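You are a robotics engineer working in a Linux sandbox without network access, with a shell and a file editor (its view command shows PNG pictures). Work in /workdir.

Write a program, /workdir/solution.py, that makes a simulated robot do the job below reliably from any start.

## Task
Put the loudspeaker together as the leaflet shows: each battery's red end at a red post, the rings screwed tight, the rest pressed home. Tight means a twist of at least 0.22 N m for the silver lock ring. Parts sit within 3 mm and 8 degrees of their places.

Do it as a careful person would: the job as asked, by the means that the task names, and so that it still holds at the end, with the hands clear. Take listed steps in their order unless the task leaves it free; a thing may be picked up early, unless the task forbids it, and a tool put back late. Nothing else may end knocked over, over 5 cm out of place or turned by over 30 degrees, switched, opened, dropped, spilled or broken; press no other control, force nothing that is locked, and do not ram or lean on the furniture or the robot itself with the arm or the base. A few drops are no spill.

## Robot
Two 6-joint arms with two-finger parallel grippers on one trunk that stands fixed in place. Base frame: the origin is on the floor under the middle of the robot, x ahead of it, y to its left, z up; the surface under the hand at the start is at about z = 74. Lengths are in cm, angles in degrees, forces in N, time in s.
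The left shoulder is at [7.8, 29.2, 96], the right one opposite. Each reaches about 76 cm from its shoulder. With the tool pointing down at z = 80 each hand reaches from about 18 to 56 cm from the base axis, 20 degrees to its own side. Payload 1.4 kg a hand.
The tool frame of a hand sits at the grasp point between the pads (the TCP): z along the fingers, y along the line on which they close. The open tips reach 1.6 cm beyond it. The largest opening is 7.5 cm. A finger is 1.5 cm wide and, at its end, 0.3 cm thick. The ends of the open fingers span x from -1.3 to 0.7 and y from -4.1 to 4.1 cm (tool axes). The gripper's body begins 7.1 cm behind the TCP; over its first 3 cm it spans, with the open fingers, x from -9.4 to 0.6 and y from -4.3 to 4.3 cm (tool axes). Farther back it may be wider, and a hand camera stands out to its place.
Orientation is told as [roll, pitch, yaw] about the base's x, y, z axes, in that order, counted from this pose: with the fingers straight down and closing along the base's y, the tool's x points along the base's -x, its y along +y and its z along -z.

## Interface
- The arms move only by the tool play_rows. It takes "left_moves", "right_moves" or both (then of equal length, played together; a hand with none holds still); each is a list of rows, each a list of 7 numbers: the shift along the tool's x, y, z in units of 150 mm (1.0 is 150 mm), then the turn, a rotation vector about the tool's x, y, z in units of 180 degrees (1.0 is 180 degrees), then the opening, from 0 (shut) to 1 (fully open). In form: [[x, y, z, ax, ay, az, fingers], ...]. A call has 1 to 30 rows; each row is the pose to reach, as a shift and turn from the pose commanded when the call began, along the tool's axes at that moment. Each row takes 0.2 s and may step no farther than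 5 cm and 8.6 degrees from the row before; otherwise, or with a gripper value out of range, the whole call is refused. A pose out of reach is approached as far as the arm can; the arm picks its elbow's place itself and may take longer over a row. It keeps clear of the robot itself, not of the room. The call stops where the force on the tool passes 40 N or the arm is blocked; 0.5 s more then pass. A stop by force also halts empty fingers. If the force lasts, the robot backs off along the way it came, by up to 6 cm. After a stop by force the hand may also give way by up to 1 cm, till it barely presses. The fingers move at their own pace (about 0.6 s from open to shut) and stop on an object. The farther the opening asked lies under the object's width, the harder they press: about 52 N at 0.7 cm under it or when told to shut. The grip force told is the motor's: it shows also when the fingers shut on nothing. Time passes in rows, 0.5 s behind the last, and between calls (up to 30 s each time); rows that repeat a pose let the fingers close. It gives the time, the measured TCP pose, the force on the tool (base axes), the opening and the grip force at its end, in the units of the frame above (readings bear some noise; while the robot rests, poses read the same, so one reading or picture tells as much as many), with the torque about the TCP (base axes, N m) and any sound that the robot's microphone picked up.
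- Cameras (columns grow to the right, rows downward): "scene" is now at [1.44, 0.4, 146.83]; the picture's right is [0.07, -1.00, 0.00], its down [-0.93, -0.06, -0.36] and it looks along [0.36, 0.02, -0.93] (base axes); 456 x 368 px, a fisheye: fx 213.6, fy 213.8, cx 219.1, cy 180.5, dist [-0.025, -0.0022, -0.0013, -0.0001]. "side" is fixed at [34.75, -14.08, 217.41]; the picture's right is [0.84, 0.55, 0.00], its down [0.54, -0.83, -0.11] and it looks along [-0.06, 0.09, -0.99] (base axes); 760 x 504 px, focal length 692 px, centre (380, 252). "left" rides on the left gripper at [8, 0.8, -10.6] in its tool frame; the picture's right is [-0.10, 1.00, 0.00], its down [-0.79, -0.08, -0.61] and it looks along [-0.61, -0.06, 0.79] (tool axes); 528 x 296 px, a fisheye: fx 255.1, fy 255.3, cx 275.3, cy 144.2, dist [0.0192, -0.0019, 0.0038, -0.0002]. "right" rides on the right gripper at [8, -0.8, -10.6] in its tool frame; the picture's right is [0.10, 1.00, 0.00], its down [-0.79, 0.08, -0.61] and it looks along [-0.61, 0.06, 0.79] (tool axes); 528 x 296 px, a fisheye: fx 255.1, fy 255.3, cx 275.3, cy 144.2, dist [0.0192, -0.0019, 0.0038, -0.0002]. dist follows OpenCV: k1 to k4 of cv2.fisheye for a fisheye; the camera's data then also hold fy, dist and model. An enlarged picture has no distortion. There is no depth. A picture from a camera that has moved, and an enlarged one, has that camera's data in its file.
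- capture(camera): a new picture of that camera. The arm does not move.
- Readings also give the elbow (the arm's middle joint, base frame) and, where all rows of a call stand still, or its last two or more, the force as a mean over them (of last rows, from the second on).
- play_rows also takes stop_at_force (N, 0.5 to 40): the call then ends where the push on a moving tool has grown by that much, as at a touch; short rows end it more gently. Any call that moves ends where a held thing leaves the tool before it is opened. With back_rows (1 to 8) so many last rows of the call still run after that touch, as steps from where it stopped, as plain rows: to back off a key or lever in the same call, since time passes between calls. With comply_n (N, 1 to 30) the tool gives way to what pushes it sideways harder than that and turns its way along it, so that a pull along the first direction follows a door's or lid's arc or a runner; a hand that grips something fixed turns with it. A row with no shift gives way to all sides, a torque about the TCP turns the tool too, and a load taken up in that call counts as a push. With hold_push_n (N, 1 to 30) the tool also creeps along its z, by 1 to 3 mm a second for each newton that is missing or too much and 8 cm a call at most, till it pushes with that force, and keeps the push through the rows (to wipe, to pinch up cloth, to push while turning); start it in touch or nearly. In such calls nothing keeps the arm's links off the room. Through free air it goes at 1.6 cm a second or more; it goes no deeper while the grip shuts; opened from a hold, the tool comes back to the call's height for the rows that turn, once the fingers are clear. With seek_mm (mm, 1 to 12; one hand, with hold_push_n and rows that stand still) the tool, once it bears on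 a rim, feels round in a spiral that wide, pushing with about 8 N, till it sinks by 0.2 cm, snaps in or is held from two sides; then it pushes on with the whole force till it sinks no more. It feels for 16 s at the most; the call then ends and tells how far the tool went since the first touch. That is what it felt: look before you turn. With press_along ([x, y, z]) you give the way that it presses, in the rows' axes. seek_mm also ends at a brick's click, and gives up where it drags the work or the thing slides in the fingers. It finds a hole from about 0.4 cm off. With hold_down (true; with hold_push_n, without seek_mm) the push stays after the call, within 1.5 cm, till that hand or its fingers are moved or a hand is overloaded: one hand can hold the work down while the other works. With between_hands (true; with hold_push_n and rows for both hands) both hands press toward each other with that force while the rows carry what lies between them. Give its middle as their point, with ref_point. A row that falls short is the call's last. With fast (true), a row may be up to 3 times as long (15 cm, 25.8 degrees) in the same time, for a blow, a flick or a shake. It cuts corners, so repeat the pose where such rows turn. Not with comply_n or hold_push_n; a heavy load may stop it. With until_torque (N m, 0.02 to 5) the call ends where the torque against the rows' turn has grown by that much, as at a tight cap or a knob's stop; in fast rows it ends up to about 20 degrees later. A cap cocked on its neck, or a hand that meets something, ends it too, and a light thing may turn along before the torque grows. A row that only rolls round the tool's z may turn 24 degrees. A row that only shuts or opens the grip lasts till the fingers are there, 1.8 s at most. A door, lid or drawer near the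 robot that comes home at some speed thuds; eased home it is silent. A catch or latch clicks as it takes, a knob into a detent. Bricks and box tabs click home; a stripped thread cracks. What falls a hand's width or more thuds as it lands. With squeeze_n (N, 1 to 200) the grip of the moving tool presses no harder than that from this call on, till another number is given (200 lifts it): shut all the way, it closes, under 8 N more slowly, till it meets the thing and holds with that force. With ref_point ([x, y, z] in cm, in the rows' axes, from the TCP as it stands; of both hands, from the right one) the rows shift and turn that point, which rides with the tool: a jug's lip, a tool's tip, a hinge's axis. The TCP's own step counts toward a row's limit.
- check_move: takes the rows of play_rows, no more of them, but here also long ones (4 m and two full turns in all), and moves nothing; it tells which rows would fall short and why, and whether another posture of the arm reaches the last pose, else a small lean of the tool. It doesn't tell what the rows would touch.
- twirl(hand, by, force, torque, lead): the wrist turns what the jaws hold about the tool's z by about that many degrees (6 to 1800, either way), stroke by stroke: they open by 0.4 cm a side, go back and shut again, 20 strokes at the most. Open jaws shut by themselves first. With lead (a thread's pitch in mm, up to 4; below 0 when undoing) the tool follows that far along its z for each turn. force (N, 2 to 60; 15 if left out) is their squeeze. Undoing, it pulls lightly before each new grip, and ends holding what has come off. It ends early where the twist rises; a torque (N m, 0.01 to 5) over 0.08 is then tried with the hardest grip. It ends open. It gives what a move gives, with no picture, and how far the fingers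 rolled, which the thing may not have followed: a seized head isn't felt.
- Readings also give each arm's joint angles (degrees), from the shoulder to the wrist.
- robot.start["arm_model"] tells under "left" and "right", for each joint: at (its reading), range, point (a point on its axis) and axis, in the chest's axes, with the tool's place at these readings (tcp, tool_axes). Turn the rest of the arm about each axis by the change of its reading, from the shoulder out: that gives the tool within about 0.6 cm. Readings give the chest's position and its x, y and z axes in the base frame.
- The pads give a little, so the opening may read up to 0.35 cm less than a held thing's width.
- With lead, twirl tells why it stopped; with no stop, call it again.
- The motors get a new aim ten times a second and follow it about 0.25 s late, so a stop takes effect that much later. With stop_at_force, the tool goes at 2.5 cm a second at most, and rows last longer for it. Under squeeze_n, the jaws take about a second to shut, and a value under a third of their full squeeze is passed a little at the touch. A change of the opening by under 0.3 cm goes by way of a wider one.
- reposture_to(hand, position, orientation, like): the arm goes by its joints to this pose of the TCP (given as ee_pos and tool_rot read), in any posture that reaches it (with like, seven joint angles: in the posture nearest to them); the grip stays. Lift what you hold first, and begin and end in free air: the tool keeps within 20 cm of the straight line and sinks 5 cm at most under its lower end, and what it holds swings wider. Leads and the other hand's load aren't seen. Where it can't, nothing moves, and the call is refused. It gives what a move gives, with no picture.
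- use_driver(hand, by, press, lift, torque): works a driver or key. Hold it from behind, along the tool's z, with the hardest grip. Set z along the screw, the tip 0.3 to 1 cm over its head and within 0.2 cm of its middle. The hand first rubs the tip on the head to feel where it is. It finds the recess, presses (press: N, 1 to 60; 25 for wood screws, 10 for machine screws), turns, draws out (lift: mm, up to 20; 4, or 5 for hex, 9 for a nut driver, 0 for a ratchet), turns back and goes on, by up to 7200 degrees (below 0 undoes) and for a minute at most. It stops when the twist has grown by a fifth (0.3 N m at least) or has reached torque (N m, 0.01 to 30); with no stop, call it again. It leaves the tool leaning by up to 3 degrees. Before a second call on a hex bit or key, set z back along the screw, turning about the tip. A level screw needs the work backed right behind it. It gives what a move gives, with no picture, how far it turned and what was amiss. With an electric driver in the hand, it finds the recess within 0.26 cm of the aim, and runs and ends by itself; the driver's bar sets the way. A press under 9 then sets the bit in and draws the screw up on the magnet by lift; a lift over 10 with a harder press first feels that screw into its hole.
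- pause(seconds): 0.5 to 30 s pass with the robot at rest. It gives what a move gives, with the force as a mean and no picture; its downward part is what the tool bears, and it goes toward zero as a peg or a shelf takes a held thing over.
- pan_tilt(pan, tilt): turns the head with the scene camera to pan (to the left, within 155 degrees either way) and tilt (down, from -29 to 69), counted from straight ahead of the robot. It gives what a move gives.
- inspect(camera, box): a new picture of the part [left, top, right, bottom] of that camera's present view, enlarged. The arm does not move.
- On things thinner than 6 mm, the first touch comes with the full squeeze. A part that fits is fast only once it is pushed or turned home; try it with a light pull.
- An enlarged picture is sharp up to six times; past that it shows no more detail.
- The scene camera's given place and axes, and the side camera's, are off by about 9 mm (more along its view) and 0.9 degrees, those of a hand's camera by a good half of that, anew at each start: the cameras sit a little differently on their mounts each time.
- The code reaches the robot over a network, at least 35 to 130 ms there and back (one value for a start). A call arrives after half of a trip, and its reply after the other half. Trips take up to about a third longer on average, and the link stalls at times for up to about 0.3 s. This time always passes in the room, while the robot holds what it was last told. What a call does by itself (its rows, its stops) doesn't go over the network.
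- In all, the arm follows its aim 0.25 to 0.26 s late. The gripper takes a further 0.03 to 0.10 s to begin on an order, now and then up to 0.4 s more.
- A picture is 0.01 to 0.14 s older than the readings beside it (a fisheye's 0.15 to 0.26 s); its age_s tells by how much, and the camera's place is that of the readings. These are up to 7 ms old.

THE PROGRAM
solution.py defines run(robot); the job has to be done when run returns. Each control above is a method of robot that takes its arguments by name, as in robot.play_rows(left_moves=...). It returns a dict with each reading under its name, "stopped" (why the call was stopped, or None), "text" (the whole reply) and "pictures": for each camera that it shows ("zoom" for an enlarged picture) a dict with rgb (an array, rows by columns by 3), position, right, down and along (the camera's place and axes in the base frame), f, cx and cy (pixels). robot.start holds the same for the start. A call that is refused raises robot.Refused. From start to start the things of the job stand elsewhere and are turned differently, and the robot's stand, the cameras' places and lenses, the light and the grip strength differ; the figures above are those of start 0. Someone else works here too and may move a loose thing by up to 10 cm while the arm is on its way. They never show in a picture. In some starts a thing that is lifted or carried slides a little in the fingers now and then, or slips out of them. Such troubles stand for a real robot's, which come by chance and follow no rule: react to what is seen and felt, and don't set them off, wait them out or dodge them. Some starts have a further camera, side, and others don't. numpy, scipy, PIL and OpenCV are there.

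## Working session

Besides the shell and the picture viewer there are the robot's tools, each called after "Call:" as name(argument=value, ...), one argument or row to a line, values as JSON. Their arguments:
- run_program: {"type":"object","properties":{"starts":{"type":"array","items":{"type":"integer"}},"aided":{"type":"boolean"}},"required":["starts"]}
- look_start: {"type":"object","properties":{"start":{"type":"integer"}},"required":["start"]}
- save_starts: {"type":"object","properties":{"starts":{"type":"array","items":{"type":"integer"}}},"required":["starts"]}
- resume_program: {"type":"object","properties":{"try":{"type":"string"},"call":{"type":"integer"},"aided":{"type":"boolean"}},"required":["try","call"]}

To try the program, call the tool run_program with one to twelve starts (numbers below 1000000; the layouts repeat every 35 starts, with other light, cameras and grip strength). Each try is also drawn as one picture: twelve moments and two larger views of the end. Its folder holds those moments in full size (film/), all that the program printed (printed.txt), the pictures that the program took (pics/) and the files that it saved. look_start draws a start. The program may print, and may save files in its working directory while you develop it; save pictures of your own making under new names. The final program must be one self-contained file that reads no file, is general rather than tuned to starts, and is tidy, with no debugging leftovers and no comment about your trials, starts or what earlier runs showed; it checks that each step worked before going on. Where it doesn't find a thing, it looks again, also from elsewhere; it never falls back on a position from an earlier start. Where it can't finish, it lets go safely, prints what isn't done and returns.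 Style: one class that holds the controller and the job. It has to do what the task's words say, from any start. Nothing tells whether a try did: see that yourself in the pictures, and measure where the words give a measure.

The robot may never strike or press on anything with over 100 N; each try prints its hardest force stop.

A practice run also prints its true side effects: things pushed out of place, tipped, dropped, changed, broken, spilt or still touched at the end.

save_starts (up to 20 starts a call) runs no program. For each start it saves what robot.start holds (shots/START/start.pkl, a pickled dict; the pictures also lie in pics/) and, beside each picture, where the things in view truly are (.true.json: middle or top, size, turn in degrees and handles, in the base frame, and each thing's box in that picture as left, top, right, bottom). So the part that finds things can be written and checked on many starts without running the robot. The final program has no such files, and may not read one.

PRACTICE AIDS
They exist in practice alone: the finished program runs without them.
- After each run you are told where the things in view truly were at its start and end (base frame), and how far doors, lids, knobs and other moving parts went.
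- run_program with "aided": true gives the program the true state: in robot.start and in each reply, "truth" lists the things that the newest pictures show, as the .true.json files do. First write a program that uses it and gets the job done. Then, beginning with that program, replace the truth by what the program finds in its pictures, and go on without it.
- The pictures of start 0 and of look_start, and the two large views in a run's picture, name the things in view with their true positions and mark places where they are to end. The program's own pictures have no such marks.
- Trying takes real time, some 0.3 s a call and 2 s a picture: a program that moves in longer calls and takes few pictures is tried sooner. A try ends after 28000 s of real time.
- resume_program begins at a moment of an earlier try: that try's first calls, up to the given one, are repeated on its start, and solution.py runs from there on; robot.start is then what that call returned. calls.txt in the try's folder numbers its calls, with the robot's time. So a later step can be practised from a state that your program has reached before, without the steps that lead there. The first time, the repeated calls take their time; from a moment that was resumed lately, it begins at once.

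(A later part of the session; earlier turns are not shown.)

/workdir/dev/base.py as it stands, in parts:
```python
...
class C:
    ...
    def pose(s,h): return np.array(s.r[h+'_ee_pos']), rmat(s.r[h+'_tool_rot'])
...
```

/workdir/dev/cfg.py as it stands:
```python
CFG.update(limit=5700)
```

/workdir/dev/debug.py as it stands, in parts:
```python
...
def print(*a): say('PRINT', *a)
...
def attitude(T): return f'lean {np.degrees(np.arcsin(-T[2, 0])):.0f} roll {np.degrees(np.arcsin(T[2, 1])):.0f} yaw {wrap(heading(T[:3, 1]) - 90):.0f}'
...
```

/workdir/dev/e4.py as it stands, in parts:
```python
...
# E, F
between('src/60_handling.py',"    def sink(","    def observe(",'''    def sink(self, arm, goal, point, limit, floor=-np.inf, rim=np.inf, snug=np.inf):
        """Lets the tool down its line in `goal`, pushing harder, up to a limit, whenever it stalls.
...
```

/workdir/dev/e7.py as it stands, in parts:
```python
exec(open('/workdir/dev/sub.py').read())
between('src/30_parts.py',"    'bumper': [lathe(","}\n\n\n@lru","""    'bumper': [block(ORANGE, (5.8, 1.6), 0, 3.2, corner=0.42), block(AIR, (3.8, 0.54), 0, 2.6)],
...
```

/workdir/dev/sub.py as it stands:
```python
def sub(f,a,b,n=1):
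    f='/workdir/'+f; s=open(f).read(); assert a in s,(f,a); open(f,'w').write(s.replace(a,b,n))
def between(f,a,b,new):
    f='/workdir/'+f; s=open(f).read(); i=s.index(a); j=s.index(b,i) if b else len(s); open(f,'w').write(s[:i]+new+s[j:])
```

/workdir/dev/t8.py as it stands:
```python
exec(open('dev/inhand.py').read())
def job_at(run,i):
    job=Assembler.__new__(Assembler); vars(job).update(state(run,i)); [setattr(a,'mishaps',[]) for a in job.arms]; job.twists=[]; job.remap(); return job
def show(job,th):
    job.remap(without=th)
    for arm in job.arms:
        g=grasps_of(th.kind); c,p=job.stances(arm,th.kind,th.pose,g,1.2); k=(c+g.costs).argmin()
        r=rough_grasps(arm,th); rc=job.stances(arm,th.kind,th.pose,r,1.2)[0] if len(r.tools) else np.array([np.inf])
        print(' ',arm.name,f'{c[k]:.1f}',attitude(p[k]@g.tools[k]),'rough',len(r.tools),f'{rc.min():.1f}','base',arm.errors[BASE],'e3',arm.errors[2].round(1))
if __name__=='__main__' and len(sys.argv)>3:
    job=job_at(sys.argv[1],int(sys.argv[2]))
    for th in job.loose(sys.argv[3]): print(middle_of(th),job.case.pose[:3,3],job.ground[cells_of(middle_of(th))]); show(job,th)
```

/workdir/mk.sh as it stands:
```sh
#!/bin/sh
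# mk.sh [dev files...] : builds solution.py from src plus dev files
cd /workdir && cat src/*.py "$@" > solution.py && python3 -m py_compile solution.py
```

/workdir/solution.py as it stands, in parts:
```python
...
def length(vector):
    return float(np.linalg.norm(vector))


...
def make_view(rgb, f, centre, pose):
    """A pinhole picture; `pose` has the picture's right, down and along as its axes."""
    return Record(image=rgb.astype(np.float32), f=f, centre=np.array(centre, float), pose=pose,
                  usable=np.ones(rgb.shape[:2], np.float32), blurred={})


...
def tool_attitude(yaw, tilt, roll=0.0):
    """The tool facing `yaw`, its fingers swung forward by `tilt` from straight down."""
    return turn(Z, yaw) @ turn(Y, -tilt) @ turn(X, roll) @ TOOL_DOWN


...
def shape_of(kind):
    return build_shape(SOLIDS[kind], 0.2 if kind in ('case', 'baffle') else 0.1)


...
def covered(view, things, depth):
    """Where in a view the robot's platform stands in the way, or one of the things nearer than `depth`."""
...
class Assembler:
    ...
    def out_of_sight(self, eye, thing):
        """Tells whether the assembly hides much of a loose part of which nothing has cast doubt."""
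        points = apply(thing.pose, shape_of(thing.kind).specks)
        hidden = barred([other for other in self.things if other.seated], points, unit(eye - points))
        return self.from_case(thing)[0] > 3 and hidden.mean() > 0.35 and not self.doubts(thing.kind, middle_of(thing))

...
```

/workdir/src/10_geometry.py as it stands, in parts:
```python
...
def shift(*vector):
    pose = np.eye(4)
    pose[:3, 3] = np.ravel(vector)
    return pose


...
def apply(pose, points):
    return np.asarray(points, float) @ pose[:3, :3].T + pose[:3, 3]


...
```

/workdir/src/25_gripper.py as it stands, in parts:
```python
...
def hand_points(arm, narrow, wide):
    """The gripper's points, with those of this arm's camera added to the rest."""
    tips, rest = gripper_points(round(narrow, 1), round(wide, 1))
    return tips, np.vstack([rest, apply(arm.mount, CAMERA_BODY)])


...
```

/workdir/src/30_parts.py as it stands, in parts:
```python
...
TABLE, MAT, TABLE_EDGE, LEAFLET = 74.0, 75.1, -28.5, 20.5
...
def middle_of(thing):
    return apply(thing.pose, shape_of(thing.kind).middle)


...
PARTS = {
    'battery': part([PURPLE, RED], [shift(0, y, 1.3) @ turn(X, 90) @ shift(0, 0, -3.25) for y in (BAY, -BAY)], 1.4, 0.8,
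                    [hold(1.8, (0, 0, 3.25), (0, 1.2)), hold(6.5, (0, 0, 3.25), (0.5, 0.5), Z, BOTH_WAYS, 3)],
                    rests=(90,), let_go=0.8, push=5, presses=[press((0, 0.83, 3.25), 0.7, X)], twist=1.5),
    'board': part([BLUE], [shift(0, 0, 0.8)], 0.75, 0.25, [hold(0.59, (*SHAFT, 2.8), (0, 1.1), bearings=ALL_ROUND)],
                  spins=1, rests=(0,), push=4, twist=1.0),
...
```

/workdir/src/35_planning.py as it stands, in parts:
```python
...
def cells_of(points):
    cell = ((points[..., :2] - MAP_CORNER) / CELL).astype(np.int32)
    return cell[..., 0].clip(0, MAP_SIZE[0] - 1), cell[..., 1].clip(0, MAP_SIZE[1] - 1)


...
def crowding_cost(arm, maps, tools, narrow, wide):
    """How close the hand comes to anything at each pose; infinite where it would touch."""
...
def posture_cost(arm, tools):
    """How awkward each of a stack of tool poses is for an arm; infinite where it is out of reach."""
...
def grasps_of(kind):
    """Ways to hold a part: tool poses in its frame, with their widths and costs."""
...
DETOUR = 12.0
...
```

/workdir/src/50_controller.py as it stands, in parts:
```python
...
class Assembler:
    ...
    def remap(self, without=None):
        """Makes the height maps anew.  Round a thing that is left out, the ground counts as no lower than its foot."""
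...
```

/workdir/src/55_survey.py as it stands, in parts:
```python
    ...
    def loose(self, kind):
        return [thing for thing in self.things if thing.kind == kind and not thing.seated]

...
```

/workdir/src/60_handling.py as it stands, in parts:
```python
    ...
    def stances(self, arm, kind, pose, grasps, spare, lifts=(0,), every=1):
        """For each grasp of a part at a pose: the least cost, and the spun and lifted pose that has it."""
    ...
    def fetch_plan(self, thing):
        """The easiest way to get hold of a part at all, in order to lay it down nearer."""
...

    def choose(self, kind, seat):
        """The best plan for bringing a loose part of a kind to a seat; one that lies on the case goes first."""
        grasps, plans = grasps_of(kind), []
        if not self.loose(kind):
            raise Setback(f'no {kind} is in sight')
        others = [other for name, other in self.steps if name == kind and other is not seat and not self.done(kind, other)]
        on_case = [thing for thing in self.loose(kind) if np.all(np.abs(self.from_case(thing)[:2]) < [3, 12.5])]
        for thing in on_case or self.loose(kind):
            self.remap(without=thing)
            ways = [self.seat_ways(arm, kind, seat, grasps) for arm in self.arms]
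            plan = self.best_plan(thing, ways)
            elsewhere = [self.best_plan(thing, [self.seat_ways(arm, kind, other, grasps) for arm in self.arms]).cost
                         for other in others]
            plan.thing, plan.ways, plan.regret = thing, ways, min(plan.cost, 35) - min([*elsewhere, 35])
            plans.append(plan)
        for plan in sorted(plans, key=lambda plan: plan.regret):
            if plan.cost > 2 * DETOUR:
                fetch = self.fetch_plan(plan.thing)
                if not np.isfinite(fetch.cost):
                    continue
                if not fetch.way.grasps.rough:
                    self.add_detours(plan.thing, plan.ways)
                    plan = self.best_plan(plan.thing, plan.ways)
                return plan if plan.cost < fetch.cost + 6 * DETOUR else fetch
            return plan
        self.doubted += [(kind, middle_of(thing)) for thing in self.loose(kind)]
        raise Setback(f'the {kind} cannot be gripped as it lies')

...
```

```bash
cd /workdir; cat > dev/e8.py <<'E'
exec(open('/workdir/dev/sub.py').read())
sub('src/60_handling.py',"                if not fetch.way.grasps.rough:\n","                if not fetch.way.grasps.rough and plan.cost > fetch.cost + DETOUR + 4:\n")
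E
python3 dev/e8.py; export OMP_NUM_THREADS=1 OPENBLAS_NUM_THREADS=1; (timeout 400 python3 dev/t5.py 17 18 19 0 5 11 15 12 > /tmp/b.txt 2>&1 &  for a in "017_start3 10 tweeter" "017_start7 8 grille" "017_start12 8 grille" "017_start1 12 tube" "017_start14 10 tweeter"; do echo $a; python3 dev/t8.py $a; done; python3 - <<'E'
import sys; sys.argv=['x']
exec(open('dev/t8.py').read())
job=job_at('017_start12',8); th=min(job.loose('grille'),key=lambda t:middle_of(t)[1])
for x in (22.2,22.7,23.2,24,25):
  for y in (-22.2,-10,0):
    th.pose=shift(x,y,TABLE); print(x,y,end=' '); job.remap(without=th)
    for arm in job.arms:
        g=grasps_of(th.kind); c,p=job.stances(arm,th.kind,th.pose,g,1.2); k=(c+g.costs).argmin(); print(f'{c[k]:.1f}',attitude(p[k]@g.tools[k]) if np.isfinite(c[k]) else '',end=' | ')
    print()
print(job.case.pose[:3,3])
E
wait); cat /tmp/b.txt | cut -c1-300
```

```text
017_start3 10 tweeter
[ 37.9  -10.75  74.95] [61.78 -1.35 75.1 ] 74.0
  left 0.4 lean 23 roll -0 yaw -10 rough 600 0.3 base [-2.91 -0.37 -0.05] e3 -2.6
  right 0.2 lean 11 roll -0 yaw -10 rough 600 0.6 base [-1.84 -0.97  0.25] e3 -0.4
[72.58 26.56 74.96] [61.78 -1.35 75.1 ] 74.0
  left 9.0 lean 54 roll -0 yaw 11 rough 600 10.9 base [-2.91 -0.37 -0.05] e3 -2.6
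  right inf lean 0 roll -0 yaw 1 rough 0 inf base [-1.84 -0.97  0.25] e3 -0.4
017_start7 8 grille
[20.6  24.12 76.28] [43.13  0.62 75.1 ] 74.0
  left inf lean 9 roll 17 yaw -4 rough 0 inf base [ 4.33  0.68 -0.16] e3 0.5
  right 9.0 lean -18 roll 15 yaw -14 rough 0 inf base [0.64 0.18 0.03] e3 0.3
[ 20.4  -19.7   76.23] [43.13  0.62 75.1 ] 74.0
  left inf lean 11 roll -12 yaw -0 rough 0 inf base [ 4.33  0.68 -0.16] e3 0.5
  right 6.5 lean -17 roll -12 yaw -0 rough 0 inf base [0.64 0.18 0.03] e3 0.3
017_start12 8 grille
[25.77 31.18 75.92] [48.06  4.69 75.1 ] 74.0
  left 4.6 lean -21 roll -0 yaw 52 rough 600 1.6 base [ 2.53 -0.09  0.18] e3 0.2
  right 14.0 lean -22 roll 21 yaw -38 rough 234 4.7 base [ 2.5  -0.27 -0.04] e3 0.2
[ 25.48 -18.92  75.58] [48.06  4.69 75.1 ] 74.0
  left 9.2 lean -16 roll -18 yaw 15 rough 600 3.6 base [ 2.53 -0.09  0.18] e3 0.2
  right 7.7 lean -15 roll 6 yaw -52 rough 600 3.0 base [ 2.5  -0.27 -0.04] e3 0.2
017_start1 12 tube
[69.74 -3.14 74.95] [57.31 -0.26 75.1 ] 74.0
  left inf lean -0 roll 82 yaw -165 rough 492 14.5 base [ 1.21 -0.27  0.23] e3 -0.3
  right inf lean -0 roll 82 yaw -165 rough 600 inf base [-0.86 -0.19  0.29] e3 0.1
017_start14 10 tweeter
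[47.59 27.7  74.94] [58.88 -6.8  75.1 ] 74.0
  left 0.2 lean 12 roll 0 yaw 0 rough 600 0.4 base [ 3.22 -0.88  0.05] e3 -0.5
  right 9.7 lean 54 roll -0 yaw 60 rough 474 8.5 base [ 1.93 -0.75 -0.02] e3 -0.8
[ 65.59 -14.71  76.04] [58.88 -6.8  75.1 ] 75.1
  left inf lean 2 roll 0 yaw -1 rough 357 inf base [ 3.22 -0.88  0.05] e3 -0.5
  right 3.5 lean 28 roll 1 yaw 9 rough 600 5.6 base [ 1.93 -0.75 -0.02] e3 -0.8
22.2 -22.2 inf  | 11.4 lean -24 roll 0 yaw -30 | 
22.2 -10 11.8 lean -30 roll 0 yaw -0 | 12.2 lean -30 roll 0 yaw -10 | 
22.2 0 14.0 lean -30 roll 0 yaw 10 | 11.3 lean -24 roll 0 yaw -20 | 
22.7 -22.2 inf  | 14.7 lean -24 roll 0 yaw -40 | 
22.7 -10 11.3 lean -24 roll 0 yaw -0 | 10.3 lean -24 roll 0 yaw -0 | 
22.7 0 10.5 lean -24 roll 0 yaw -0 | 10.4 lean -24 roll 0 yaw -30 | 
23.2 -22.2 inf  | inf  | 
23.2 -10 10.6 lean -24 roll 0 yaw 10 | 10.5 lean -24 roll 0 yaw -20 | 
23.2 0 10.0 lean -24 roll 0 yaw 10 | 10.2 lean -24 roll 0 yaw -0 | 
24 -22.2 inf  | inf  | 
24 -10 9.3 lean -18 roll 0 yaw 10 | 10.2 lean -18 roll 0 yaw -20 | 
24 0 13.4 lean -24 roll 0 yaw -0 | 10.4 lean -18 roll 0 yaw -0 | 
25 -22.2 inf  | inf  | 
25 -10 11.8 lean -18 roll 0 yaw -0 | inf  | 
25 0 inf  | 13.8 lean -18 roll 0 yaw -0 | 
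[48.06  4.69 75.1 ]
17 47  [3s] | batt r21 | gril r23 | tube l38>(81@34,17) l17 [72s]
18 57  [2s]
19 57  [2s] | twee l35>(70@44,1) r14 [49s] | bump l21
0 47  [3s] | batt r21 | twee tweer18R lean -3 roll -22 yaw -91 w2.0>(70@46,-20) r29>(13@34,1) l6 [72s]
5 47  [1s] | woof l31>(59@34,-20) r11 [19s] | bump r19
11 57  grill13>(26@40,-18) [9s]
15 47  [1s] | batt r23 | gril r24
```

```bash
cd /workdir; export OMP_NUM_THREADS=1 OPENBLAS_NUM_THREADS=1; ./mk.sh dev/debug.py dev/cfg.py; grep -c "fetch.cost + DETOUR + 4" src/60_handling.py; python3 - <<'E'
import sys; sys.argv=['x']
exec(open('dev/t8.py').read())
job=job_at('017_start12',8); th=min(job.loose('grille'),key=lambda t:middle_of(t)[1]); arm=job.arms[1]
print([(t.kind,middle_of(t).round(1).tolist()) for t in job.things if not t.seated])
g=grasps_of('grille')
for x,y in (23.2,-22.2),(24,-22.2),(24,-15):
    th.pose=shift(x,y,TABLE); job.remap(without=th)
    T=(th.pose@PARTS['grille'].spins)[:,None]@g.tools[None]; T=T.reshape(-1,4,4); T=T[T[:,2,2]<-.5]
    pc=posture_cost(arm,T); ok=np.isfinite(pc); cr=crowding_cost(arm,job.maps,T[ok],4.7,5.9)
    print(x,y,len(T),ok.sum(),np.isfinite(cr).sum())
    for k in np.argsort(pc[ok])[:4]:
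        t=T[ok][k]; tips,rest=hand_points(arm,4.7,5.9); P=apply(t,tips); R=apply(t,rest)
        a=(P[:,2]-job.maps[0][cells_of(P)]); b=(R[:,2]-job.maps[2][cells_of(R)])
        print('  ',f'{pc[ok][k]:.1f} {cr[k]:.1f}',attitude(t),'tip',a.min().round(2),tips[a.argmin()],P[a.argmin()],'rest',b.min().round(2),rest[b.argmin()])
E
```

```text
1
[('bumper', [39.1, -10.0, 76.7]), ('bumper', [53.0, 27.4, 76.8]), ('grille', [25.8, 31.2, 75.9]), ('grille', [25.5, -18.9, 75.6]), ('knob', [58.0, -9.9, 74.8]), ('tweeter', [30.0, 38.8, 75.0]), ('tweeter', [27.0, -25.1, 76.1]), ('tube', [58.3, 19.7, 74.9])]
23.2 -22.2 5544 537 0
   5.9 inf lean -36 roll 0 yaw -0 tip -2.61 [-2.09 -2.35 -0.18] [ 25.97 -24.55  74.47] rest -2.49 [-3.17 -2.35 -1.38]
   6.0 inf lean -36 roll 0 yaw -0 tip -2.61 [-2.09 -2.35 -0.18] [ 25.82 -24.55  74.47] rest -2.5 [-3.17 -2.35 -1.38]
   6.1 inf lean -36 roll 0 yaw -10 tip -2.52 [-2.36 -2.35 -0.48] [ 25.91 -25.06  74.55] rest -2.5 [-3.17 -2.35 -1.38]
   6.1 inf lean -36 roll 0 yaw -0 tip -3.34 [-2.09 -2.35 -0.18] [ 25.76 -24.55  73.74] rest -3.23 [-3.17 -2.35 -1.38]
24 -22.2 5544 663 0
   5.2 inf lean -36 roll 0 yaw -0 tip -2.78 [-1.55 -2.35  0.42] [ 25.98 -24.55  74.3 ] rest -2.46 [-3.17 -2.35 -1.38]
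   5.4 inf lean -36 roll 0 yaw -0 tip -2.78 [-1.55 -2.35  0.42] [ 25.83 -24.55  74.3 ] rest -2.46 [-3.17 -2.35 -1.38]
   5.4 inf lean -36 roll 0 yaw -10 tip -2.69 [-1.82 -2.35  0.12] [ 25.93 -24.93  74.39] rest -2.47 [-3.17 -2.35 -1.38]
   5.4 inf lean -36 roll 0 yaw -0 tip -3.51 [-1.55 -2.35  0.42] [ 25.77 -24.55  73.57] rest -3.19 [-3.17 -2.35 -1.38]
24 -15 5544 614 4
   5.5 inf lean -30 roll 0 yaw -50 tip -0.7 [-0.47  3.25  1.62] [ 26.65 -13.1   74.44] rest -0.31 [-7.68 -5.75 -5.5 ]
   5.5 inf lean -36 roll 0 yaw -0 tip -0.67 [-2.09  3.55 -0.18] [ 26.77 -11.45  74.47] rest -1.8 [-9.4   3.83 -8.17]
   5.7 inf lean -36 roll 0 yaw -0 tip -0.59 [-2.36  3.6  -0.48] [ 27.01 -11.4   74.55] rest -0.92 [-9.4  -5.75 -5.5 ]
   5.7 inf lean -36 roll 0 yaw -0 tip -1.32 [-2.36  3.6  -0.48] [ 26.96 -11.4   73.82] rest -1.66 [-9.4  -5.75 -5.5 ]
```

```bash
cd /workdir; cat > dev/e9.py <<'E'
exec(open('/workdir/dev/sub.py').read())
sub('src/60_handling.py',"""        self.doubted += [(kind, middle_of(thing)) for thing in self.loose(kind)]
""","""        for neighbour in [other for plan in plans for other in self.neighbours(plan.thing)]:
            fetch = self.fetch_plan(neighbour)
            if np.isfinite(fetch.cost):
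                return fetch
        self.doubted += [(kind, middle_of(thing)) for thing in self.loose(kind)]
""")
sub('src/60_handling.py',"""    def choose(self, kind, seat):
        \"\"\"The best plan for bringing a loose part of a kind to a seat; one that lies on the case goes first.\"\"\"
""","""    def neighbours(self, thing):
        \"\"\"The loose parts that lie close enough to a part to be in the fingers' way, the nearest first.\"\"\"
        def gap(other):
            return length(middle_of(other) - middle_of(thing)) - shape_of(other.kind).radius - shape_of(thing.kind).radius
        return sorted((other for other in self.things if not other.seated and other is not thing and gap(other) < 2.5), key=gap)

    def choose(self, kind, seat):
        \"\"\"The best plan for bringing a loose part of a kind to a seat, or else for clearing the way to one.

        A part that lies on the case goes first.
        \"\"\"
""")
E
python3 dev/e9.py; ./mk.sh dev/debug.py dev/cfg.py; export OMP_NUM_THREADS=1 OPENBLAS_NUM_THREADS=1; python3 - <<'E'
import sys; sys.argv=['x']
exec(open('dev/t8.py').read())
job=job_at('017_start12',9); 
for th in job.loose('grille'): th.pose=shift(23.2,-22.2,TABLE)
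t0=time.time(); p=job.choose(*job.steps[9]); print(p.thing.kind,p.cost,p.final,p.place,time.time()-t0)
# mask + flip code paths on a saved picture
job=job_at('017_start7',8); arm=job.arms[1]; th=job.loose('grille')[0]
v=make_view(np.zeros((528,528,3)),700,(264,264),shift(23,20,81)@tool_attitude(0,0)@arm.mount); t0=time.time(); c=covered(v,job.things,14); print(c.mean(),c.shape,c.dtype,time.time()-t0)
print(job.out_of_sight(np.array([5,0,147.]),th))
E
python3 -m pyflakes solution.py 2>/dev/null | head
```

```text
tweeter 3.3820108798505 False None 9.13397479057312
0.049816344 (528, 528) float32 0.0261385440826416
False
```

Call:
run_program(
  starts=[2,4,6,10,17,18,19,15,3,7,12,14],
  aided=true,
)

```text
start 2: the program ran to its end; ended at 1825 s after 884 calls; force stops 0; side effects: none; picture: runs/019_start2/film.png
truly, at the start (base frame, cm): blue circuit board middle [39.4, 5.2, 77.9], turned -90.0 degrees; woofer middle [49.8, 30.7, 76.4], turned 135.0 degrees; woofer middle [31.9, -22.4, 75.7], turned -74.0 degrees; purple battery middle [39.0, 17.8, 76.0], turned 170.0 degrees; purple battery middle [35.9, -0.3, 76.0], turned 176.0 degrees; teal baffle middle [47.7, 5.2, 76.1], turned -90.0 degrees; silver lock ring middle [60.4, 31.3, 76.0], turned -163.0 degrees; round grille middle [35.2, 37.1, 75.1], turned 39.0 degrees; copper tweeter middle [40.0, 29.6, 76.0], turned 105.0 degrees; orange bumper middle [57.6, 21.7, 76.7], turned -123.0 degrees; silver lock ring middle [51.0, -28.8, 74.9], turned -174.0 degrees; round grille middle [41.9, -27.3, 74.5], turned 73.0 degrees; copper tweeter middle [34.2, -10.5, 74.9], turned -164.0 degrees; orange bumper middle [53.5, -10.8, 76.7], turned 50.0 degrees; white bass tube middle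 [49.2, 36.8, 75.1], turned -12.0 degrees; yellow knob middle [36.1, -5.5, 75.8], turned -20.0 degrees
truly, at the end (base frame, cm): blue circuit board middle [57.2, 5.2, 77.9], turned -90.0 degrees; woofer middle [57.2, 12.3, 78.9], turned 123.0 degrees; woofer middle [57.2, -1.9, 78.9], turned 93.0 degrees; purple battery middle [57.2, 11.8, 76.4], turned -91.0 degrees; purple battery middle [57.2, -1.4, 76.4], turned -91.0 degrees; teal baffle middle [57.2, 5.2, 78.5], turned -90.0 degrees; silver lock ring middle [57.2, 12.3, 79.8], turned 123.0 degrees; round grille middle [57.2, 12.3, 81.1], turned -62.0 degrees; copper tweeter middle [57.2, 2.5, 78.7], turned 114.0 degrees; orange bumper middle [57.3, 16.6, 77.1], turned 89.0 degrees; silver lock ring middle [57.2, -1.9, 79.8], turned -180.0 degrees; round grille middle [57.2, -1.9, 81.0], turned 24.0 degrees; copper tweeter middle [57.2, 8.0, 78.7], turned -163.0 degrees; orange bumper middle [57.2, -6.2, 77.1], turned 90.0 degrees; white bass tube middle [58.6, 5.2, 78.4], turned -134.0 degrees; yellow knob middle [55.8, 5.2, 79.5], turned 91.0 degrees

start 4: the program ran to its end; ended at 2506 s after 1229 calls; force stops 0; side effects: none; picture: runs/019_start4/film.png
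truly, at the start (base frame, cm): blue circuit board middle [39.4, 0.2, 77.9], turned -90.0 degrees; woofer middle [45.6, 17.7, 76.4], turned 134.0 degrees; woofer middle [66.8, -24.8, 75.3], turned 97.0 degrees; purple battery middle [31.2, 17.0, 74.9], turned 90.0 degrees; purple battery middle [39.4, -8.3, 76.0], turned -90.0 degrees; teal baffle middle [47.7, 0.2, 76.1], turned -90.0 degrees; silver lock ring middle [50.7, 26.2, 76.0], turned -90.0 degrees; round grille middle [31.4, 31.6, 74.5], turned -103.0 degrees; copper tweeter middle [43.4, 34.0, 74.9], turned -44.0 degrees; orange bumper middle [59.2, 24.9, 76.7], turned -150.0 degrees; silver lock ring middle [50.7, -25.8, 76.0], turned -90.0 degrees; round grille middle [36.7, -30.0, 75.2], turned 168.0 degrees; copper tweeter middle [56.6, -24.9, 76.0], turned 179.0 degrees; orange bumper middle [66.4, -13.1, 76.3], turned -117.0 degrees; white bass tube middle [37.3, 7.7, 76.2], turned 51.0 degrees; yellow knob middle [31.4, -8.8, 74.7], turned -30.0 degrees
truly, at the end (base frame, cm): blue circuit board middle [57.2, 0.2, 77.9], turned -90.0 degrees; woofer middle [57.1, 7.3, 78.9], turned 93.0 degrees; woofer middle [57.2, -6.9, 78.9], turned 108.0 degrees; purple battery middle [57.2, 6.8, 76.4], turned -91.0 degrees; purple battery middle [57.2, -6.4, 76.4], turned -91.0 degrees; teal baffle middle [57.2, 0.2, 78.5], turned -90.0 degrees; silver lock ring middle [57.1, 7.3, 79.8], turned -95.0 degrees; round grille middle [57.1, 7.3, 81.0], turned -33.0 degrees; copper tweeter middle [57.2, 3.0, 78.7], turned -85.0 degrees; orange bumper middle [57.2, 11.6, 77.1], turned 90.0 degrees; silver lock ring middle [57.2, -6.9, 79.8], turned -24.0 degrees; round grille middle [57.2, -6.9, 81.0],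 turned -62.0 degrees; copper tweeter middle [57.2, -2.5, 78.7], turned 140.0 degrees; orange bumper middle [57.5, -12.4, 77.8], turned 90.0 degrees; white bass tube middle [58.6, 0.2, 78.4], turned 141.0 degrees; yellow knob middle [55.8, 0.2, 79.5], turned 0.0 degrees

start 6: the program ran to its end; ended at 1504 s after 754 calls; force stops 0; side effects: none; picture: runs/019_start6/film.png
truly, at the start (base frame, cm): blue circuit board middle [29.4, 0.2, 77.9], turned -90.0 degrees; woofer middle [22.4, 18.0, 75.7], turned 82.0 degrees; woofer middle [34.2, -35.8, 75.3], turned 141.0 degrees; purple battery middle [23.8, 9.4, 75.6], turned 37.0 degrees; purple battery middle [27.0, -13.7, 76.0], turned 78.0 degrees; teal baffle middle [37.7, 0.2, 76.1], turned -90.0 degrees; silver lock ring middle [41.4, 29.7, 76.0], turned -175.0 degrees; round grille middle [33.7, 21.4, 75.6], turned -137.0 degrees; copper tweeter middle [23.6, -3.4, 74.9], turned -92.0 degrees; orange bumper middle [53.4, 17.6, 76.7], turned 100.0 degrees; silver lock ring middle [40.7, -25.8, 76.0], turned -90.0 degrees; round grille middle [32.8, -18.7, 75.6], turned 180.0 degrees; copper tweeter middle [24.6, -28.8, 75.0], turned -72.0 degrees; orange bumper middle [41.5, -16.6, 76.7], turned 47.0 degrees; white bass tube middle [54.5, 26.6, 76.2], turned -96.0 degrees; yellow knob middle [56.5, -18.0, 74.7], turned 106.0 degrees
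truly, at the end (base frame, cm): blue circuit board middle [47.2, 0.3, 77.9], turned -90.0 degrees; woofer middle [47.2, 7.4, 78.9], turned -113.0 degrees; woofer middle [47.2, -6.9, 78.9], turned 83.0 degrees; purple battery middle [47.2, 6.9, 76.4], turned -90.0 degrees; purple battery middle [47.2, -6.3, 76.4], turned -89.0 degrees; teal baffle middle [47.2, 0.3, 78.5], turned -90.0 degrees; silver lock ring middle [47.2, 7.4, 79.8], turned -91.0 degrees; round grille middle [47.2, 7.4, 81.0], turned 173.0 degrees; copper tweeter middle [47.3, -2.5, 78.7], turned -21.0 degrees; orange bumper middle [47.2, 11.7, 77.1], turned 90.0 degrees; silver lock ring middle [47.3, -6.8, 79.8], turned -141.0 degrees; round grille middle [47.3, -6.8, 81.0], turned -11.0 degrees; copper tweeter middle [47.2, 3.0, 78.7], turned -145.0 degrees; orange bumper middle [47.2, -11.1, 77.1], turned -90.0 degrees; white bass tube middle [48.6, 0.3, 78.4], turned -67.0 degrees; yellow knob middle [45.8, 0.3, 79.5], turned 97.0 degrees

start 10: the program ran to its end; ended at 2299 s after 1221 calls; force stops 1, the hardest at 40 N; side effects: none; picture: runs/019_start10/film.png
truly, at the start (base frame, cm): blue circuit board middle [34.4, 0.2, 77.9], turned -90.0 degrees; woofer middle [27.2, 15.7, 75.3], turned -89.0 degrees; woofer middle [33.1, -28.9, 76.4], turned -23.0 degrees; purple battery middle [29.6, 7.9, 75.7], turned 11.0 degrees; purple battery middle [27.4, -8.3, 74.9], turned 46.0 degrees; teal baffle middle [42.7, 0.2, 76.1], turned -90.0 degrees; silver lock ring middle [56.6, 26.3, 76.0], turned -81.0 degrees; round grille middle [30.9, 29.6, 75.2], turned 90.0 degrees; copper tweeter middle [36.4, -6.0, 76.0], turned -43.0 degrees; orange bumper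 middle [44.0, 29.4, 76.7], turned 60.0 degrees; silver lock ring middle [45.7, -20.3, 76.0], turned -76.0 degrees; round grille middle [27.7, -19.8, 74.5], turned 50.0 degrees; copper tweeter middle [63.0, 4.0, 74.9], turned -6.0 degrees; orange bumper middle [57.3, -26.4, 76.7], turned 93.0 degrees; white bass tube middle [35.7, 29.7, 76.2], turned -115.0 degrees; yellow knob middle [36.3, -22.3, 75.8], turned 38.0 degrees
truly, at the end (base frame, cm): blue circuit board middle [52.3, 0.2, 77.9], turned -90.0 degrees; woofer middle [52.3, 7.3, 78.9], turned -3.0 degrees; woofer middle [52.3, -6.9, 78.9], turned -83.0 degrees; purple battery middle [52.3, 6.8, 76.4], turned -89.0 degrees; purple battery middle [52.3, -6.4, 76.4], turned -90.0 degrees; teal baffle middle [52.3, 0.2, 78.5], turned -90.0 degrees; silver lock ring middle [52.3, 7.3, 79.8], turned -165.0 degrees; round grille middle [52.3, 7.3, 81.0], turned 3.0 degrees; copper tweeter middle [52.3, 2.9, 78.7], turned 77.0 degrees; orange bumper middle [52.3, 11.6, 77.1], turned -89.0 degrees; silver lock ring middle [52.3, -6.9, 79.8], turned -126.0 degrees; round grille middle [52.3, -6.9, 81.0], turned -72.0 degrees; copper tweeter middle [52.3, -2.6, 78.7], turned -46.0 degrees; orange bumper middle [52.3, -11.2, 77.1], turned -90.0 degrees; white bass tube middle [53.7, 0.2, 78.4], turned 138.0 degrees; yellow knob middle [50.9, 0.2, 79.5], turned -10.0 degrees

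start 17: the program ran to its end; ended at 1661 s after 869 calls; force stops 0; side effects: none; picture: runs/019_start17/film.png
truly, at the start (base frame, cm): blue circuit board middle [29.4, -9.8, 77.9], turned -90.0 degrees; woofer middle [29.8, 12.3, 76.4], turned 85.0 degrees; woofer middle [41.6, -44.0, 75.3], turned -10.0 degrees; purple battery middle [23.7, 6.3, 75.6], turned -160.0 degrees; purple battery middle [24.5, -17.0, 75.7], turned 170.0 degrees; teal baffle middle [37.7, -9.8, 76.1], turned -90.0 degrees; silver lock ring middle [39.0, 24.0, 74.9], turned 151.0 degrees; round grille middle [22.6, -1.5, 74.5], turned 127.0 degrees; copper tweeter middle [21.1, 11.1, 74.9], turned -42.0 degrees; orange bumper middle [28.5, 21.4, 75.6], turned 81.0 degrees; silver lock ring middle [38.1, -33.2, 76.0], turned 53.0 degrees; round grille middle [26.1, -34.3, 75.6], turned -66.0 degrees; copper tweeter middle [57.1, -22.8, 74.9], turned 56.0 degrees; orange bumper middle [27.5, -21.3, 76.7], turned 98.0 degrees; white bass tube middle [57.2, 12.1, 74.9], turned 140.0 degrees; yellow knob middle [47.2, -31.7, 75.8], turned 29.0 degrees
truly, at the end (base frame, cm): blue circuit board middle [47.2, -9.7, 77.9], turned -90.0 degrees; woofer middle [47.2, -16.8, 78.9], turned 4.0 degrees; woofer middle [47.3, -2.6, 78.9], turned -8.0 degrees; purple battery middle [47.2, -3.1, 76.4], turned -91.0 degrees; purple battery middle [47.2, -16.3, 76.4], turned -90.0 degrees; teal baffle middle [47.2, -9.7, 78.5], turned -90.0 degrees; silver lock ring middle [47.2, -2.6, 79.8], turned 156.0 degrees; round grille middle [47.2, -2.6, 81.0], turned 49.0 degrees; copper tweeter middle [47.2, -12.5, 78.7], turned 48.0 degrees; orange bumper middle [47.2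, 1.7, 77.1], turned 89.0 degrees; silver lock ring middle [47.2, -16.8, 79.8], turned 68.0 degrees; round grille middle [47.2, -16.8, 81.0], turned -1.0 degrees; copper tweeter middle [47.2, -7.0, 78.7], turned 125.0 degrees; orange bumper middle [47.2, -21.1, 77.1], turned 90.0 degrees; white bass tube middle [48.6, -9.7, 78.4], turned 104.0 degrees; yellow knob middle [45.8, -9.7, 79.5], turned 68.0 degrees

start 18: the program ran to its end; ended at 1835 s after 1018 calls; force stops 0; side effects: none; picture: runs/019_start18/film.png
truly, at the start (base frame, cm): blue circuit board middle [39.4, -4.8, 77.9], turned -90.0 degrees; woofer middle [56.7, 21.4, 76.4], turned 145.0 degrees; woofer middle [53.9, -27.9, 76.4], turned 61.0 degrees; purple battery middle [35.0, 7.8, 75.8], turned -2.0 degrees; purple battery middle [34.0, -12.2, 75.6], turned -1.0 degrees; teal baffle middle [47.7, -4.8, 76.1], turned -90.0 degrees; silver lock ring middle [47.6, 24.7, 76.0], turned -98.0 degrees; round grille middle [39.2, 24.4, 75.6], turned 42.0 degrees; copper tweeter middle [30.9, 0.4, 74.9], turned -149.0 degrees; orange bumper middle [66.5, 3.8, 75.6], turned 167.0 degrees; silver lock ring middle [44.4, -39.2, 74.9], turned -47.0 degrees; round grille middle [63.4, -29.6, 75.6], turned -138.0 degrees; copper tweeter middle [39.8, -24.1, 76.0], turned 169.0 degrees; orange bumper middle [65.9, -16.3, 75.6], turned 4.0 degrees; white bass tube middle [66.7, 20.4, 75.1], turned 97.0 degrees; yellow knob middle [43.9, -18.9, 75.8], turned -179.0 degrees
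truly, at the end (base frame, cm): blue circuit board middle [57.3, -4.8, 77.9], turned -89.0 degrees; woofer middle [57.2, 2.3, 78.9], turned 71.0 degrees; woofer middle [57.2, -11.9, 78.9], turned 1.0 degrees; purple battery middle [57.3, 1.8, 76.4], turned -90.0 degrees; purple battery middle [57.3, -11.4, 76.4], turned -89.0 degrees; teal baffle middle [57.3, -4.8, 78.5], turned -90.0 degrees; silver lock ring middle [57.2, 2.3, 79.8], turned -116.0 degrees; round grille middle [57.2, 2.3, 81.0], turned 87.0 degrees; copper tweeter middle [57.3, -7.5, 78.7], turned -127.0 degrees; orange bumper middle [57.2, 6.6, 77.1], turned 90.0 degrees; silver lock ring middle [57.3, -11.9, 79.8], turned -99.0 degrees; round grille middle [57.3, -11.9, 81.0], turned -115.0 degrees; copper tweeter middle [57.3, -2.0, 78.7], turned 180.0 degrees; orange bumper middle [57.3, -16.2, 77.1], turned -90.0 degrees; white bass tube middle [58.7, -4.8, 78.4], turned 59.0 degrees; yellow knob middle [55.9, -4.8, 79.5], turned 109.0 degrees

start 19: the program ran to its end; ended at 1945 s after 1014 calls; force stops 1, the hardest at 40 N; side effects: none; picture: runs/019_start19/film.png
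truly, at the start (base frame, cm): blue circuit board middle [39.4, 5.2, 77.9], turned -90.0 degrees; woofer middle [47.1, 23.8, 76.4], turned 117.0 degrees; woofer middle [62.9, -18.5, 76.4], turned 141.0 degrees; purple battery middle [37.7, 23.9, 76.0], turned -51.0 degrees; purple battery middle [39.4, -3.3, 76.0], turned -90.0 degrees; teal baffle middle [47.7, 5.2, 76.1], turned -90.0 degrees; silver lock ring middle [50.8, 34.7, 76.0], turned -130.0 degrees; round grille middle [41.6, 34.0, 75.6], turned 149.0 degrees; copper tweeter middle [65.7, 31.5, 75.0], turned 83.0 degrees; orange bumper middle [34.0, 36.9, 74.8], turned -81.0 degrees; silver lock ring middle [46.8, -21.2, 76.0], turned -34.0 degrees; round grille middle [47.5, -33.0, 74.5], turned 138.0 degrees; copper tweeter middle [36.8, 11.6, 76.0], turned -2.0 degrees; orange bumper middle [35.9, -19.8, 76.7], turned -13.0 degrees; white bass tube middle [65.9, 19.7, 75.1], turned -5.0 degrees; yellow knob middle [53.8, -29.7, 74.7], turned 5.0 degrees
truly, at the end (base frame, cm): blue circuit board middle [57.3, 5.2, 77.9], turned -91.0 degrees; woofer middle [57.2, 12.2, 78.9], turned 32.0 degrees; woofer middle [57.2, -1.9, 78.9], turned 174.0 degrees; purple battery middle [57.3, 11.7, 76.4], turned -90.0 degrees; purple battery middle [57.3, -1.5, 76.4], turned -90.0 degrees; teal baffle middle [57.3, 5.1, 78.5], turned -90.0 degrees; silver lock ring middle [57.3, 12.2, 79.8], turned 157.0 degrees; round grille middle [57.3, 12.2, 81.0], turned 168.0 degrees; copper tweeter middle [57.3, 7.9, 78.7], turned 149.0 degrees; orange bumper middle [57.3, 16.5, 77.1], turned 89.0 degrees; silver lock ring middle [57.3, -2.0, 79.8], turned -54.0 degrees; round grille middle [57.3, -2.0, 81.0],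 turned 87.0 degrees; copper tweeter middle [57.3, 2.4, 78.7], turned -102.0 degrees; orange bumper middle [57.3, -6.3, 77.1], turned -90.0 degrees; white bass tube middle [58.7, 5.1, 78.4], turned -25.0 degrees; yellow knob middle [55.9, 5.2, 79.5], turned 46.0 degrees

start 15: the program ran to its end; ended at 1296 s after 706 calls; force stops 0; side effects: none; picture: runs/019_start15/film.png
truly, at the start (base frame, cm): blue circuit board middle [29.4, -4.8, 77.9], turned -90.0 degrees; woofer middle [22.5, -2.1, 75.3], turned 92.0 degrees; woofer middle [30.5, -34.5, 76.4], turned 111.0 degrees; purple battery middle [22.8, 8.2, 74.9], turned -47.0 degrees; purple battery middle [29.4, -13.3, 76.0], turned -90.0 degrees; teal baffle middle [37.7, -4.8, 76.1], turned -90.0 degrees; silver lock ring middle [44.6, 20.3, 76.0], turned -72.0 degrees; round grille middle [25.0, 27.2, 75.1], turned -85.0 degrees; copper tweeter middle [57.4, 24.1, 74.9], turned -11.0 degrees; orange bumper middle [28.2, 16.9, 76.7], turned 70.0 degrees; silver lock ring middle [40.4, -36.8, 75.6], turned 15.0 degrees; round grille middle [23.3, -27.2, 74.5], turned -166.0 degrees; copper tweeter middle [31.9, 7.2, 76.0], turned 130.0 degrees; orange bumper middle [44.1, -23.4, 76.7], turned -54.0 degrees; white bass tube middle [32.1, 30.1, 75.1], turned 160.0 degrees; yellow knob middle [30.7, -21.5, 75.8], turned -54.0 degrees
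truly, at the end (base frame, cm): blue circuit board middle [47.3, -4.8, 77.9], turned -90.0 degrees; woofer middle [47.2, 2.3, 78.9], turned -178.0 degrees; woofer middle [47.2, -11.9, 78.9], turned 173.0 degrees; purple battery middle [47.2, 1.8, 76.4], turned -90.0 degrees; purple battery middle [47.2, -11.4, 76.4], turned -90.0 degrees; teal baffle middle [47.2, -4.8, 78.5], turned -90.0 degrees; silver lock ring middle [47.2, 2.3, 79.8], turned 1.0 degrees; round grille middle [47.2, 2.3, 81.0], turned 45.0 degrees; copper tweeter middle [47.2, -7.6, 78.7], turned -162.0 degrees; orange bumper middle [47.2, 6.6, 77.1], turned 90.0 degrees; silver lock ring middle [47.2, -11.9, 79.8], turned 31.0 degrees; round grille middle [47.2, -11.9, 81.0], turned -54.0 degrees; copper tweeter middle [47.2, -2.1, 78.7], turned 150.0 degrees; orange bumper middle [47.2, -16.2, 77.1], turned -90.0 degrees; white bass tube middle [48.6, -4.8, 78.4], turned 38.0 degrees; yellow knob middle [45.9, -4.8, 79.5], turned 27.0 degrees

start 3: the program ran to its end; ended at 2104 s after 841 calls; force stops 0; side effects: none; picture: runs/019_start3/film.png
truly, at the start (base frame, cm): blue circuit board middle [44.4, 0.2, 77.9], turned -90.0 degrees; woofer middle [51.9, 18.1, 76.4], turned -171.0 degrees; woofer middle [60.2, -26.0, 76.4], turned -169.0 degrees; purple battery middle [44.1, 12.3, 76.0], turned -13.0 degrees; purple battery middle [43.8, -15.1, 76.0], turned -56.0 degrees; teal baffle middle [53.1, -1.9, 76.1], turned -85.0 degrees; silver lock ring middle [50.9, 30.6, 76.0], turned 163.0 degrees; round grille middle [41.6, 28.7, 75.4], turned 124.0 degrees; copper tweeter middle [72.7, 28.2, 74.9], turned -159.0 degrees; orange bumper middle [38.5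, 19.5, 75.4], turned -180.0 degrees; silver lock ring middle [70.7, -25.0, 75.8], turned -77.0 degrees; round grille middle [39.9, -28.2, 75.2], turned -40.0 degrees; copper tweeter middle [38.5, -9.4, 74.9], turned -154.0 degrees; orange bumper middle [69.5, -8.6, 76.7], turned 138.0 degrees; white bass tube middle [69.0, 8.0, 76.2], turned 127.0 degrees; yellow knob middle [38.5, -15.5, 74.7], turned 115.0 degrees
truly, at the end (base frame, cm): blue circuit board middle [62.2, 0.2, 77.9], turned -89.0 degrees; woofer middle [62.2, 7.3, 78.9], turned -163.0 degrees; woofer middle [62.3, -6.9, 78.9], turned -123.0 degrees; purple battery middle [62.2, 6.8, 76.4], turned -91.0 degrees; purple battery middle [62.2, -6.4, 76.4], turned -88.0 degrees; teal baffle middle [62.2, 0.2, 78.5], turned -90.0 degrees; silver lock ring middle [62.2, 7.3, 79.8], turned 57.0 degrees; round grille middle [62.2, 7.3, 81.0], turned -5.0 degrees; copper tweeter middle [62.2, -2.5, 78.7], turned 140.0 degrees; orange bumper middle [38.3, 19.5, 75.4], turned 180.0 degrees; silver lock ring middle [62.2, -6.9, 79.8], turned -93.0 degrees; round grille middle [62.2, -6.9, 81.0], turned -81.0 degrees; copper tweeter middle [62.2, 3.0, 78.7], turned -95.0 degrees; orange bumper middle [69.5, -8.6, 76.7], turned 138.0 degrees; white bass tube middle [69.0, 8.0, 76.2], turned 127.0 degrees; yellow knob middle [38.5, -15.5, 74.7], turned 115.0 degrees

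start 7: the program ran to its end; ended at 2130 s after 1064 calls; force stops 0; side effects: none; picture: runs/019_start7/film.png
truly, at the start (base frame, cm): blue circuit board middle [24.4, 0.2, 77.9], turned -90.0 degrees; woofer middle [28.8, 35.1, 75.3], turned -29.0 degrees; woofer middle [53.1, -14.6, 75.7], turned 68.0 degrees; purple battery middle [24.5, 13.8, 76.0], turned 151.0 degrees; purple battery middle [24.4, -8.3, 76.0], turned -90.0 degrees; teal baffle middle [32.7, 0.2, 76.1], turned -90.0 degrees; silver lock ring middle [35.7, 26.2, 76.0], turned -90.0 degrees; round grille middle [19.9, 24.0, 75.3], turned -120.0 degrees; copper tweeter middle [27.9, 22.9, 76.0], turned 6.0 degrees; orange bumper middle [49.2, -7.2, 76.7], turned 36.0 degrees; silver lock ring middle [33.0, -28.0, 76.0], turned -123.0 degrees; round grille middle [19.8, -20.4, 75.3], turned 135.0 degrees; copper tweeter middle [28.1, -14.4, 76.0], turned 38.0 degrees; orange bumper middle [23.1, -28.3, 76.7], turned 110.0 degrees; white bass tube middle [41.9, 20.0, 76.2], turned -45.0 degrees; yellow knob middle [37.1, -14.7, 75.8], turned -162.0 degrees
truly, at the end (base frame, cm): blue circuit board middle [42.2, 0.2, 77.9], turned -90.0 degrees; woofer middle [42.2, 7.4, 78.9], turned -98.0 degrees; woofer middle [42.2, -6.8, 78.9], turned -173.0 degrees; purple battery middle [42.2, -6.4, 76.5], turned -90.0 degrees; purple battery middle [42.2, 6.8, 76.4], turned -90.0 degrees; teal baffle middle [42.2, 0.2, 78.5], turned -90.0 degrees; silver lock ring middle [42.2, 7.3, 79.8], turned -65.0 degrees; round grille middle [42.3, 7.4, 81.1], turned -170.0 degrees; copper tweeter middle [42.2, 3.0, 78.7], turned -24.0 degrees; orange bumper middle [42.3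, 11.6, 77.1], turned 90.0 degrees; silver lock ring middle [42.2, -6.9, 79.8], turned -179.0 degrees; round grille middle [42.2, -6.9, 81.0], turned -160.0 degrees; copper tweeter middle [42.2, -2.5, 78.7], turned 67.0 degrees; orange bumper middle [42.2, -11.2, 77.1], turned -90.0 degrees; white bass tube middle [43.6, 0.2, 78.4], turned -85.0 degrees; yellow knob middle [40.8, 0.2, 79.5], turned -81.0 degrees

start 12: the program ran to its end; ended at 2605 s after 912 calls; force stops 0; side effects: sp tweeter2 on the floor; picture: runs/019_start12/film.png
truly, at the start (base frame, cm): blue circuit board middle [29.4, 5.2, 77.9], turned -90.0 degrees; woofer middle [23.6, 22.7, 75.3], turned 138.0 degrees; woofer middle [54.4, 3.6, 76.4], turned 167.0 degrees; purple battery middle [23.2, 12.6, 74.9], turned -76.0 degrees; purple battery middle [21.8, -3.4, 74.9], turned -143.0 degrees; teal baffle middle [37.7, 5.2, 76.1], turned -90.0 degrees; silver lock ring middle [39.6, 32.8, 76.0], turned -143.0 degrees; round grille middle [25.1, 31.9, 75.4], turned -164.0 degrees; copper tweeter middle [29.1, 39.2, 74.9], turned -24.0 degrees; orange bumper middle [52.2, 28.0, 76.7], turned 39.0 degrees; silver lock ring middle [33.4, -22.6, 76.0], turned 9.0 degrees; round grille middle [24.9, -18.5, 75.3], turned -130.0 degrees; copper tweeter middle [26.3, -24.6, 76.0], turned -100.0 degrees; orange bumper middle [38.4, -9.5, 76.7], turned -16.0 degrees; white bass tube middle [57.4, 20.3, 74.9], turned -90.0 degrees; yellow knob middle [57.2, -9.3, 74.7], turned -47.0 degrees
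truly, at the end (base frame, cm): blue circuit board middle [47.2, 5.2, 77.9], turned -90.0 degrees; woofer middle [47.2, -1.8, 78.9], turned -5.0 degrees; woofer middle [47.2, 12.4, 78.9], turned 91.0 degrees; purple battery middle [47.2, 11.9, 76.4], turned -90.0 degrees; purple battery middle [47.2, -1.3, 76.5], turned -90.0 degrees; teal baffle middle [47.2, 5.3, 78.5], turned -90.0 degrees; silver lock ring middle [47.2, 12.4, 79.8], turned 141.0 degrees; round grille middle [47.2, 12.4, 81.0], turned -142.0 degrees; copper tweeter middle [47.2, 8.0, 78.7], turned 176.0 degrees; orange bumper middle [52.2, 28.0, 76.7], turned 39.0 degrees; silver lock ring middle [47.2, -1.8, 79.8], turned -65.0 degrees; round grille middle [47.2, -1.8, 81.0], turned 153.0 degrees; copper tweeter middle [-18.9, -37.9, 0.9], turned -157.0 degrees; orange bumper middle [38.4, -9.5, 76.7], turned -16.0 degrees; white bass tube middle [57.4, 20.3, 74.9], turned -90.0 degrees; yellow knob middle [57.2, -9.3, 74.7], turned -47.0 degrees

start 14: the program ran to its end; ended at 2461 s after 1234 calls; force stops 0; side effects: sp bumper2 is still touched; picture: runs/019_start14/film.png
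truly, at the start (base frame, cm): blue circuit board middle [39.4, -4.8, 77.9], turned -90.0 degrees; woofer middle [40.3, 20.1, 76.4], turned 131.0 degrees; woofer middle [49.3, -32.3, 76.4], turned 94.0 degrees; purple battery middle [31.3, -0.7, 74.9], turned -85.0 degrees; purple battery middle [40.0, -19.6, 76.0], turned 140.0 degrees; teal baffle middle [47.7, -4.8, 76.1], turned -90.0 degrees; silver lock ring middle [50.7, 21.2, 76.0], turned -90.0 degrees; round grille middle [32.1, 11.4, 74.5], turned 6.0 degrees; copper tweeter middle [45.5, 29.5, 74.9], turned -56.0 degrees; orange bumper middle [52.4, 13.1, 76.7], turned -37.0 degrees; silver lock ring middle [44.5, -40.7, 74.9], turned -139.0 degrees; round grille middle [58.4, -22.9, 75.6], turned -62.0 degrees; copper tweeter middle [64.0, -12.6, 76.0], turned -138.0 degrees; orange bumper middle [68.3, -25.0, 74.8], turned -130.0 degrees; white bass tube middle [51.9, 26.8, 75.1], turned 135.0 degrees; yellow knob middle [60.0, -33.2, 75.8], turned -176.0 degrees
truly, at the end (base frame, cm): blue circuit board middle [57.3, -4.7, 77.9], turned -90.0 degrees; woofer middle [57.2, 2.4, 78.9], turned 38.0 degrees; woofer middle [57.2, -11.8, 78.9], turned 106.0 degrees; purple battery middle [57.3, 1.9, 76.5], turned -90.0 degrees; purple battery middle [57.3, -11.3, 76.5], turned -89.0 degrees; teal baffle middle [57.3, -4.7, 78.5], turned -90.0 degrees; silver lock ring middle [57.3, 2.4, 79.8], turned 164.0 degrees; round grille middle [57.3, 2.4, 81.0], turned 104.0 degrees; copper tweeter middle [57.3, -7.5, 78.7], turned -36.0 degrees; orange bumper middle [57.3, 6.7, 77.1], turned -90.0 degrees; silver lock ring middle [57.3, -11.8, 79.8], turned 160.0 degrees; round grille middle [57.3, -11.8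, 81.0], turned -115.0 degrees; copper tweeter middle [57.3, -2.0, 78.7], turned -88.0 degrees; orange bumper middle [40.8, -21.1, 76.9], turned 90.0 degrees; white bass tube middle [58.7, -4.7, 78.4], turned 43.0 degrees; yellow knob middle [55.9, -4.7, 79.5], turned -117.0 degrees
```

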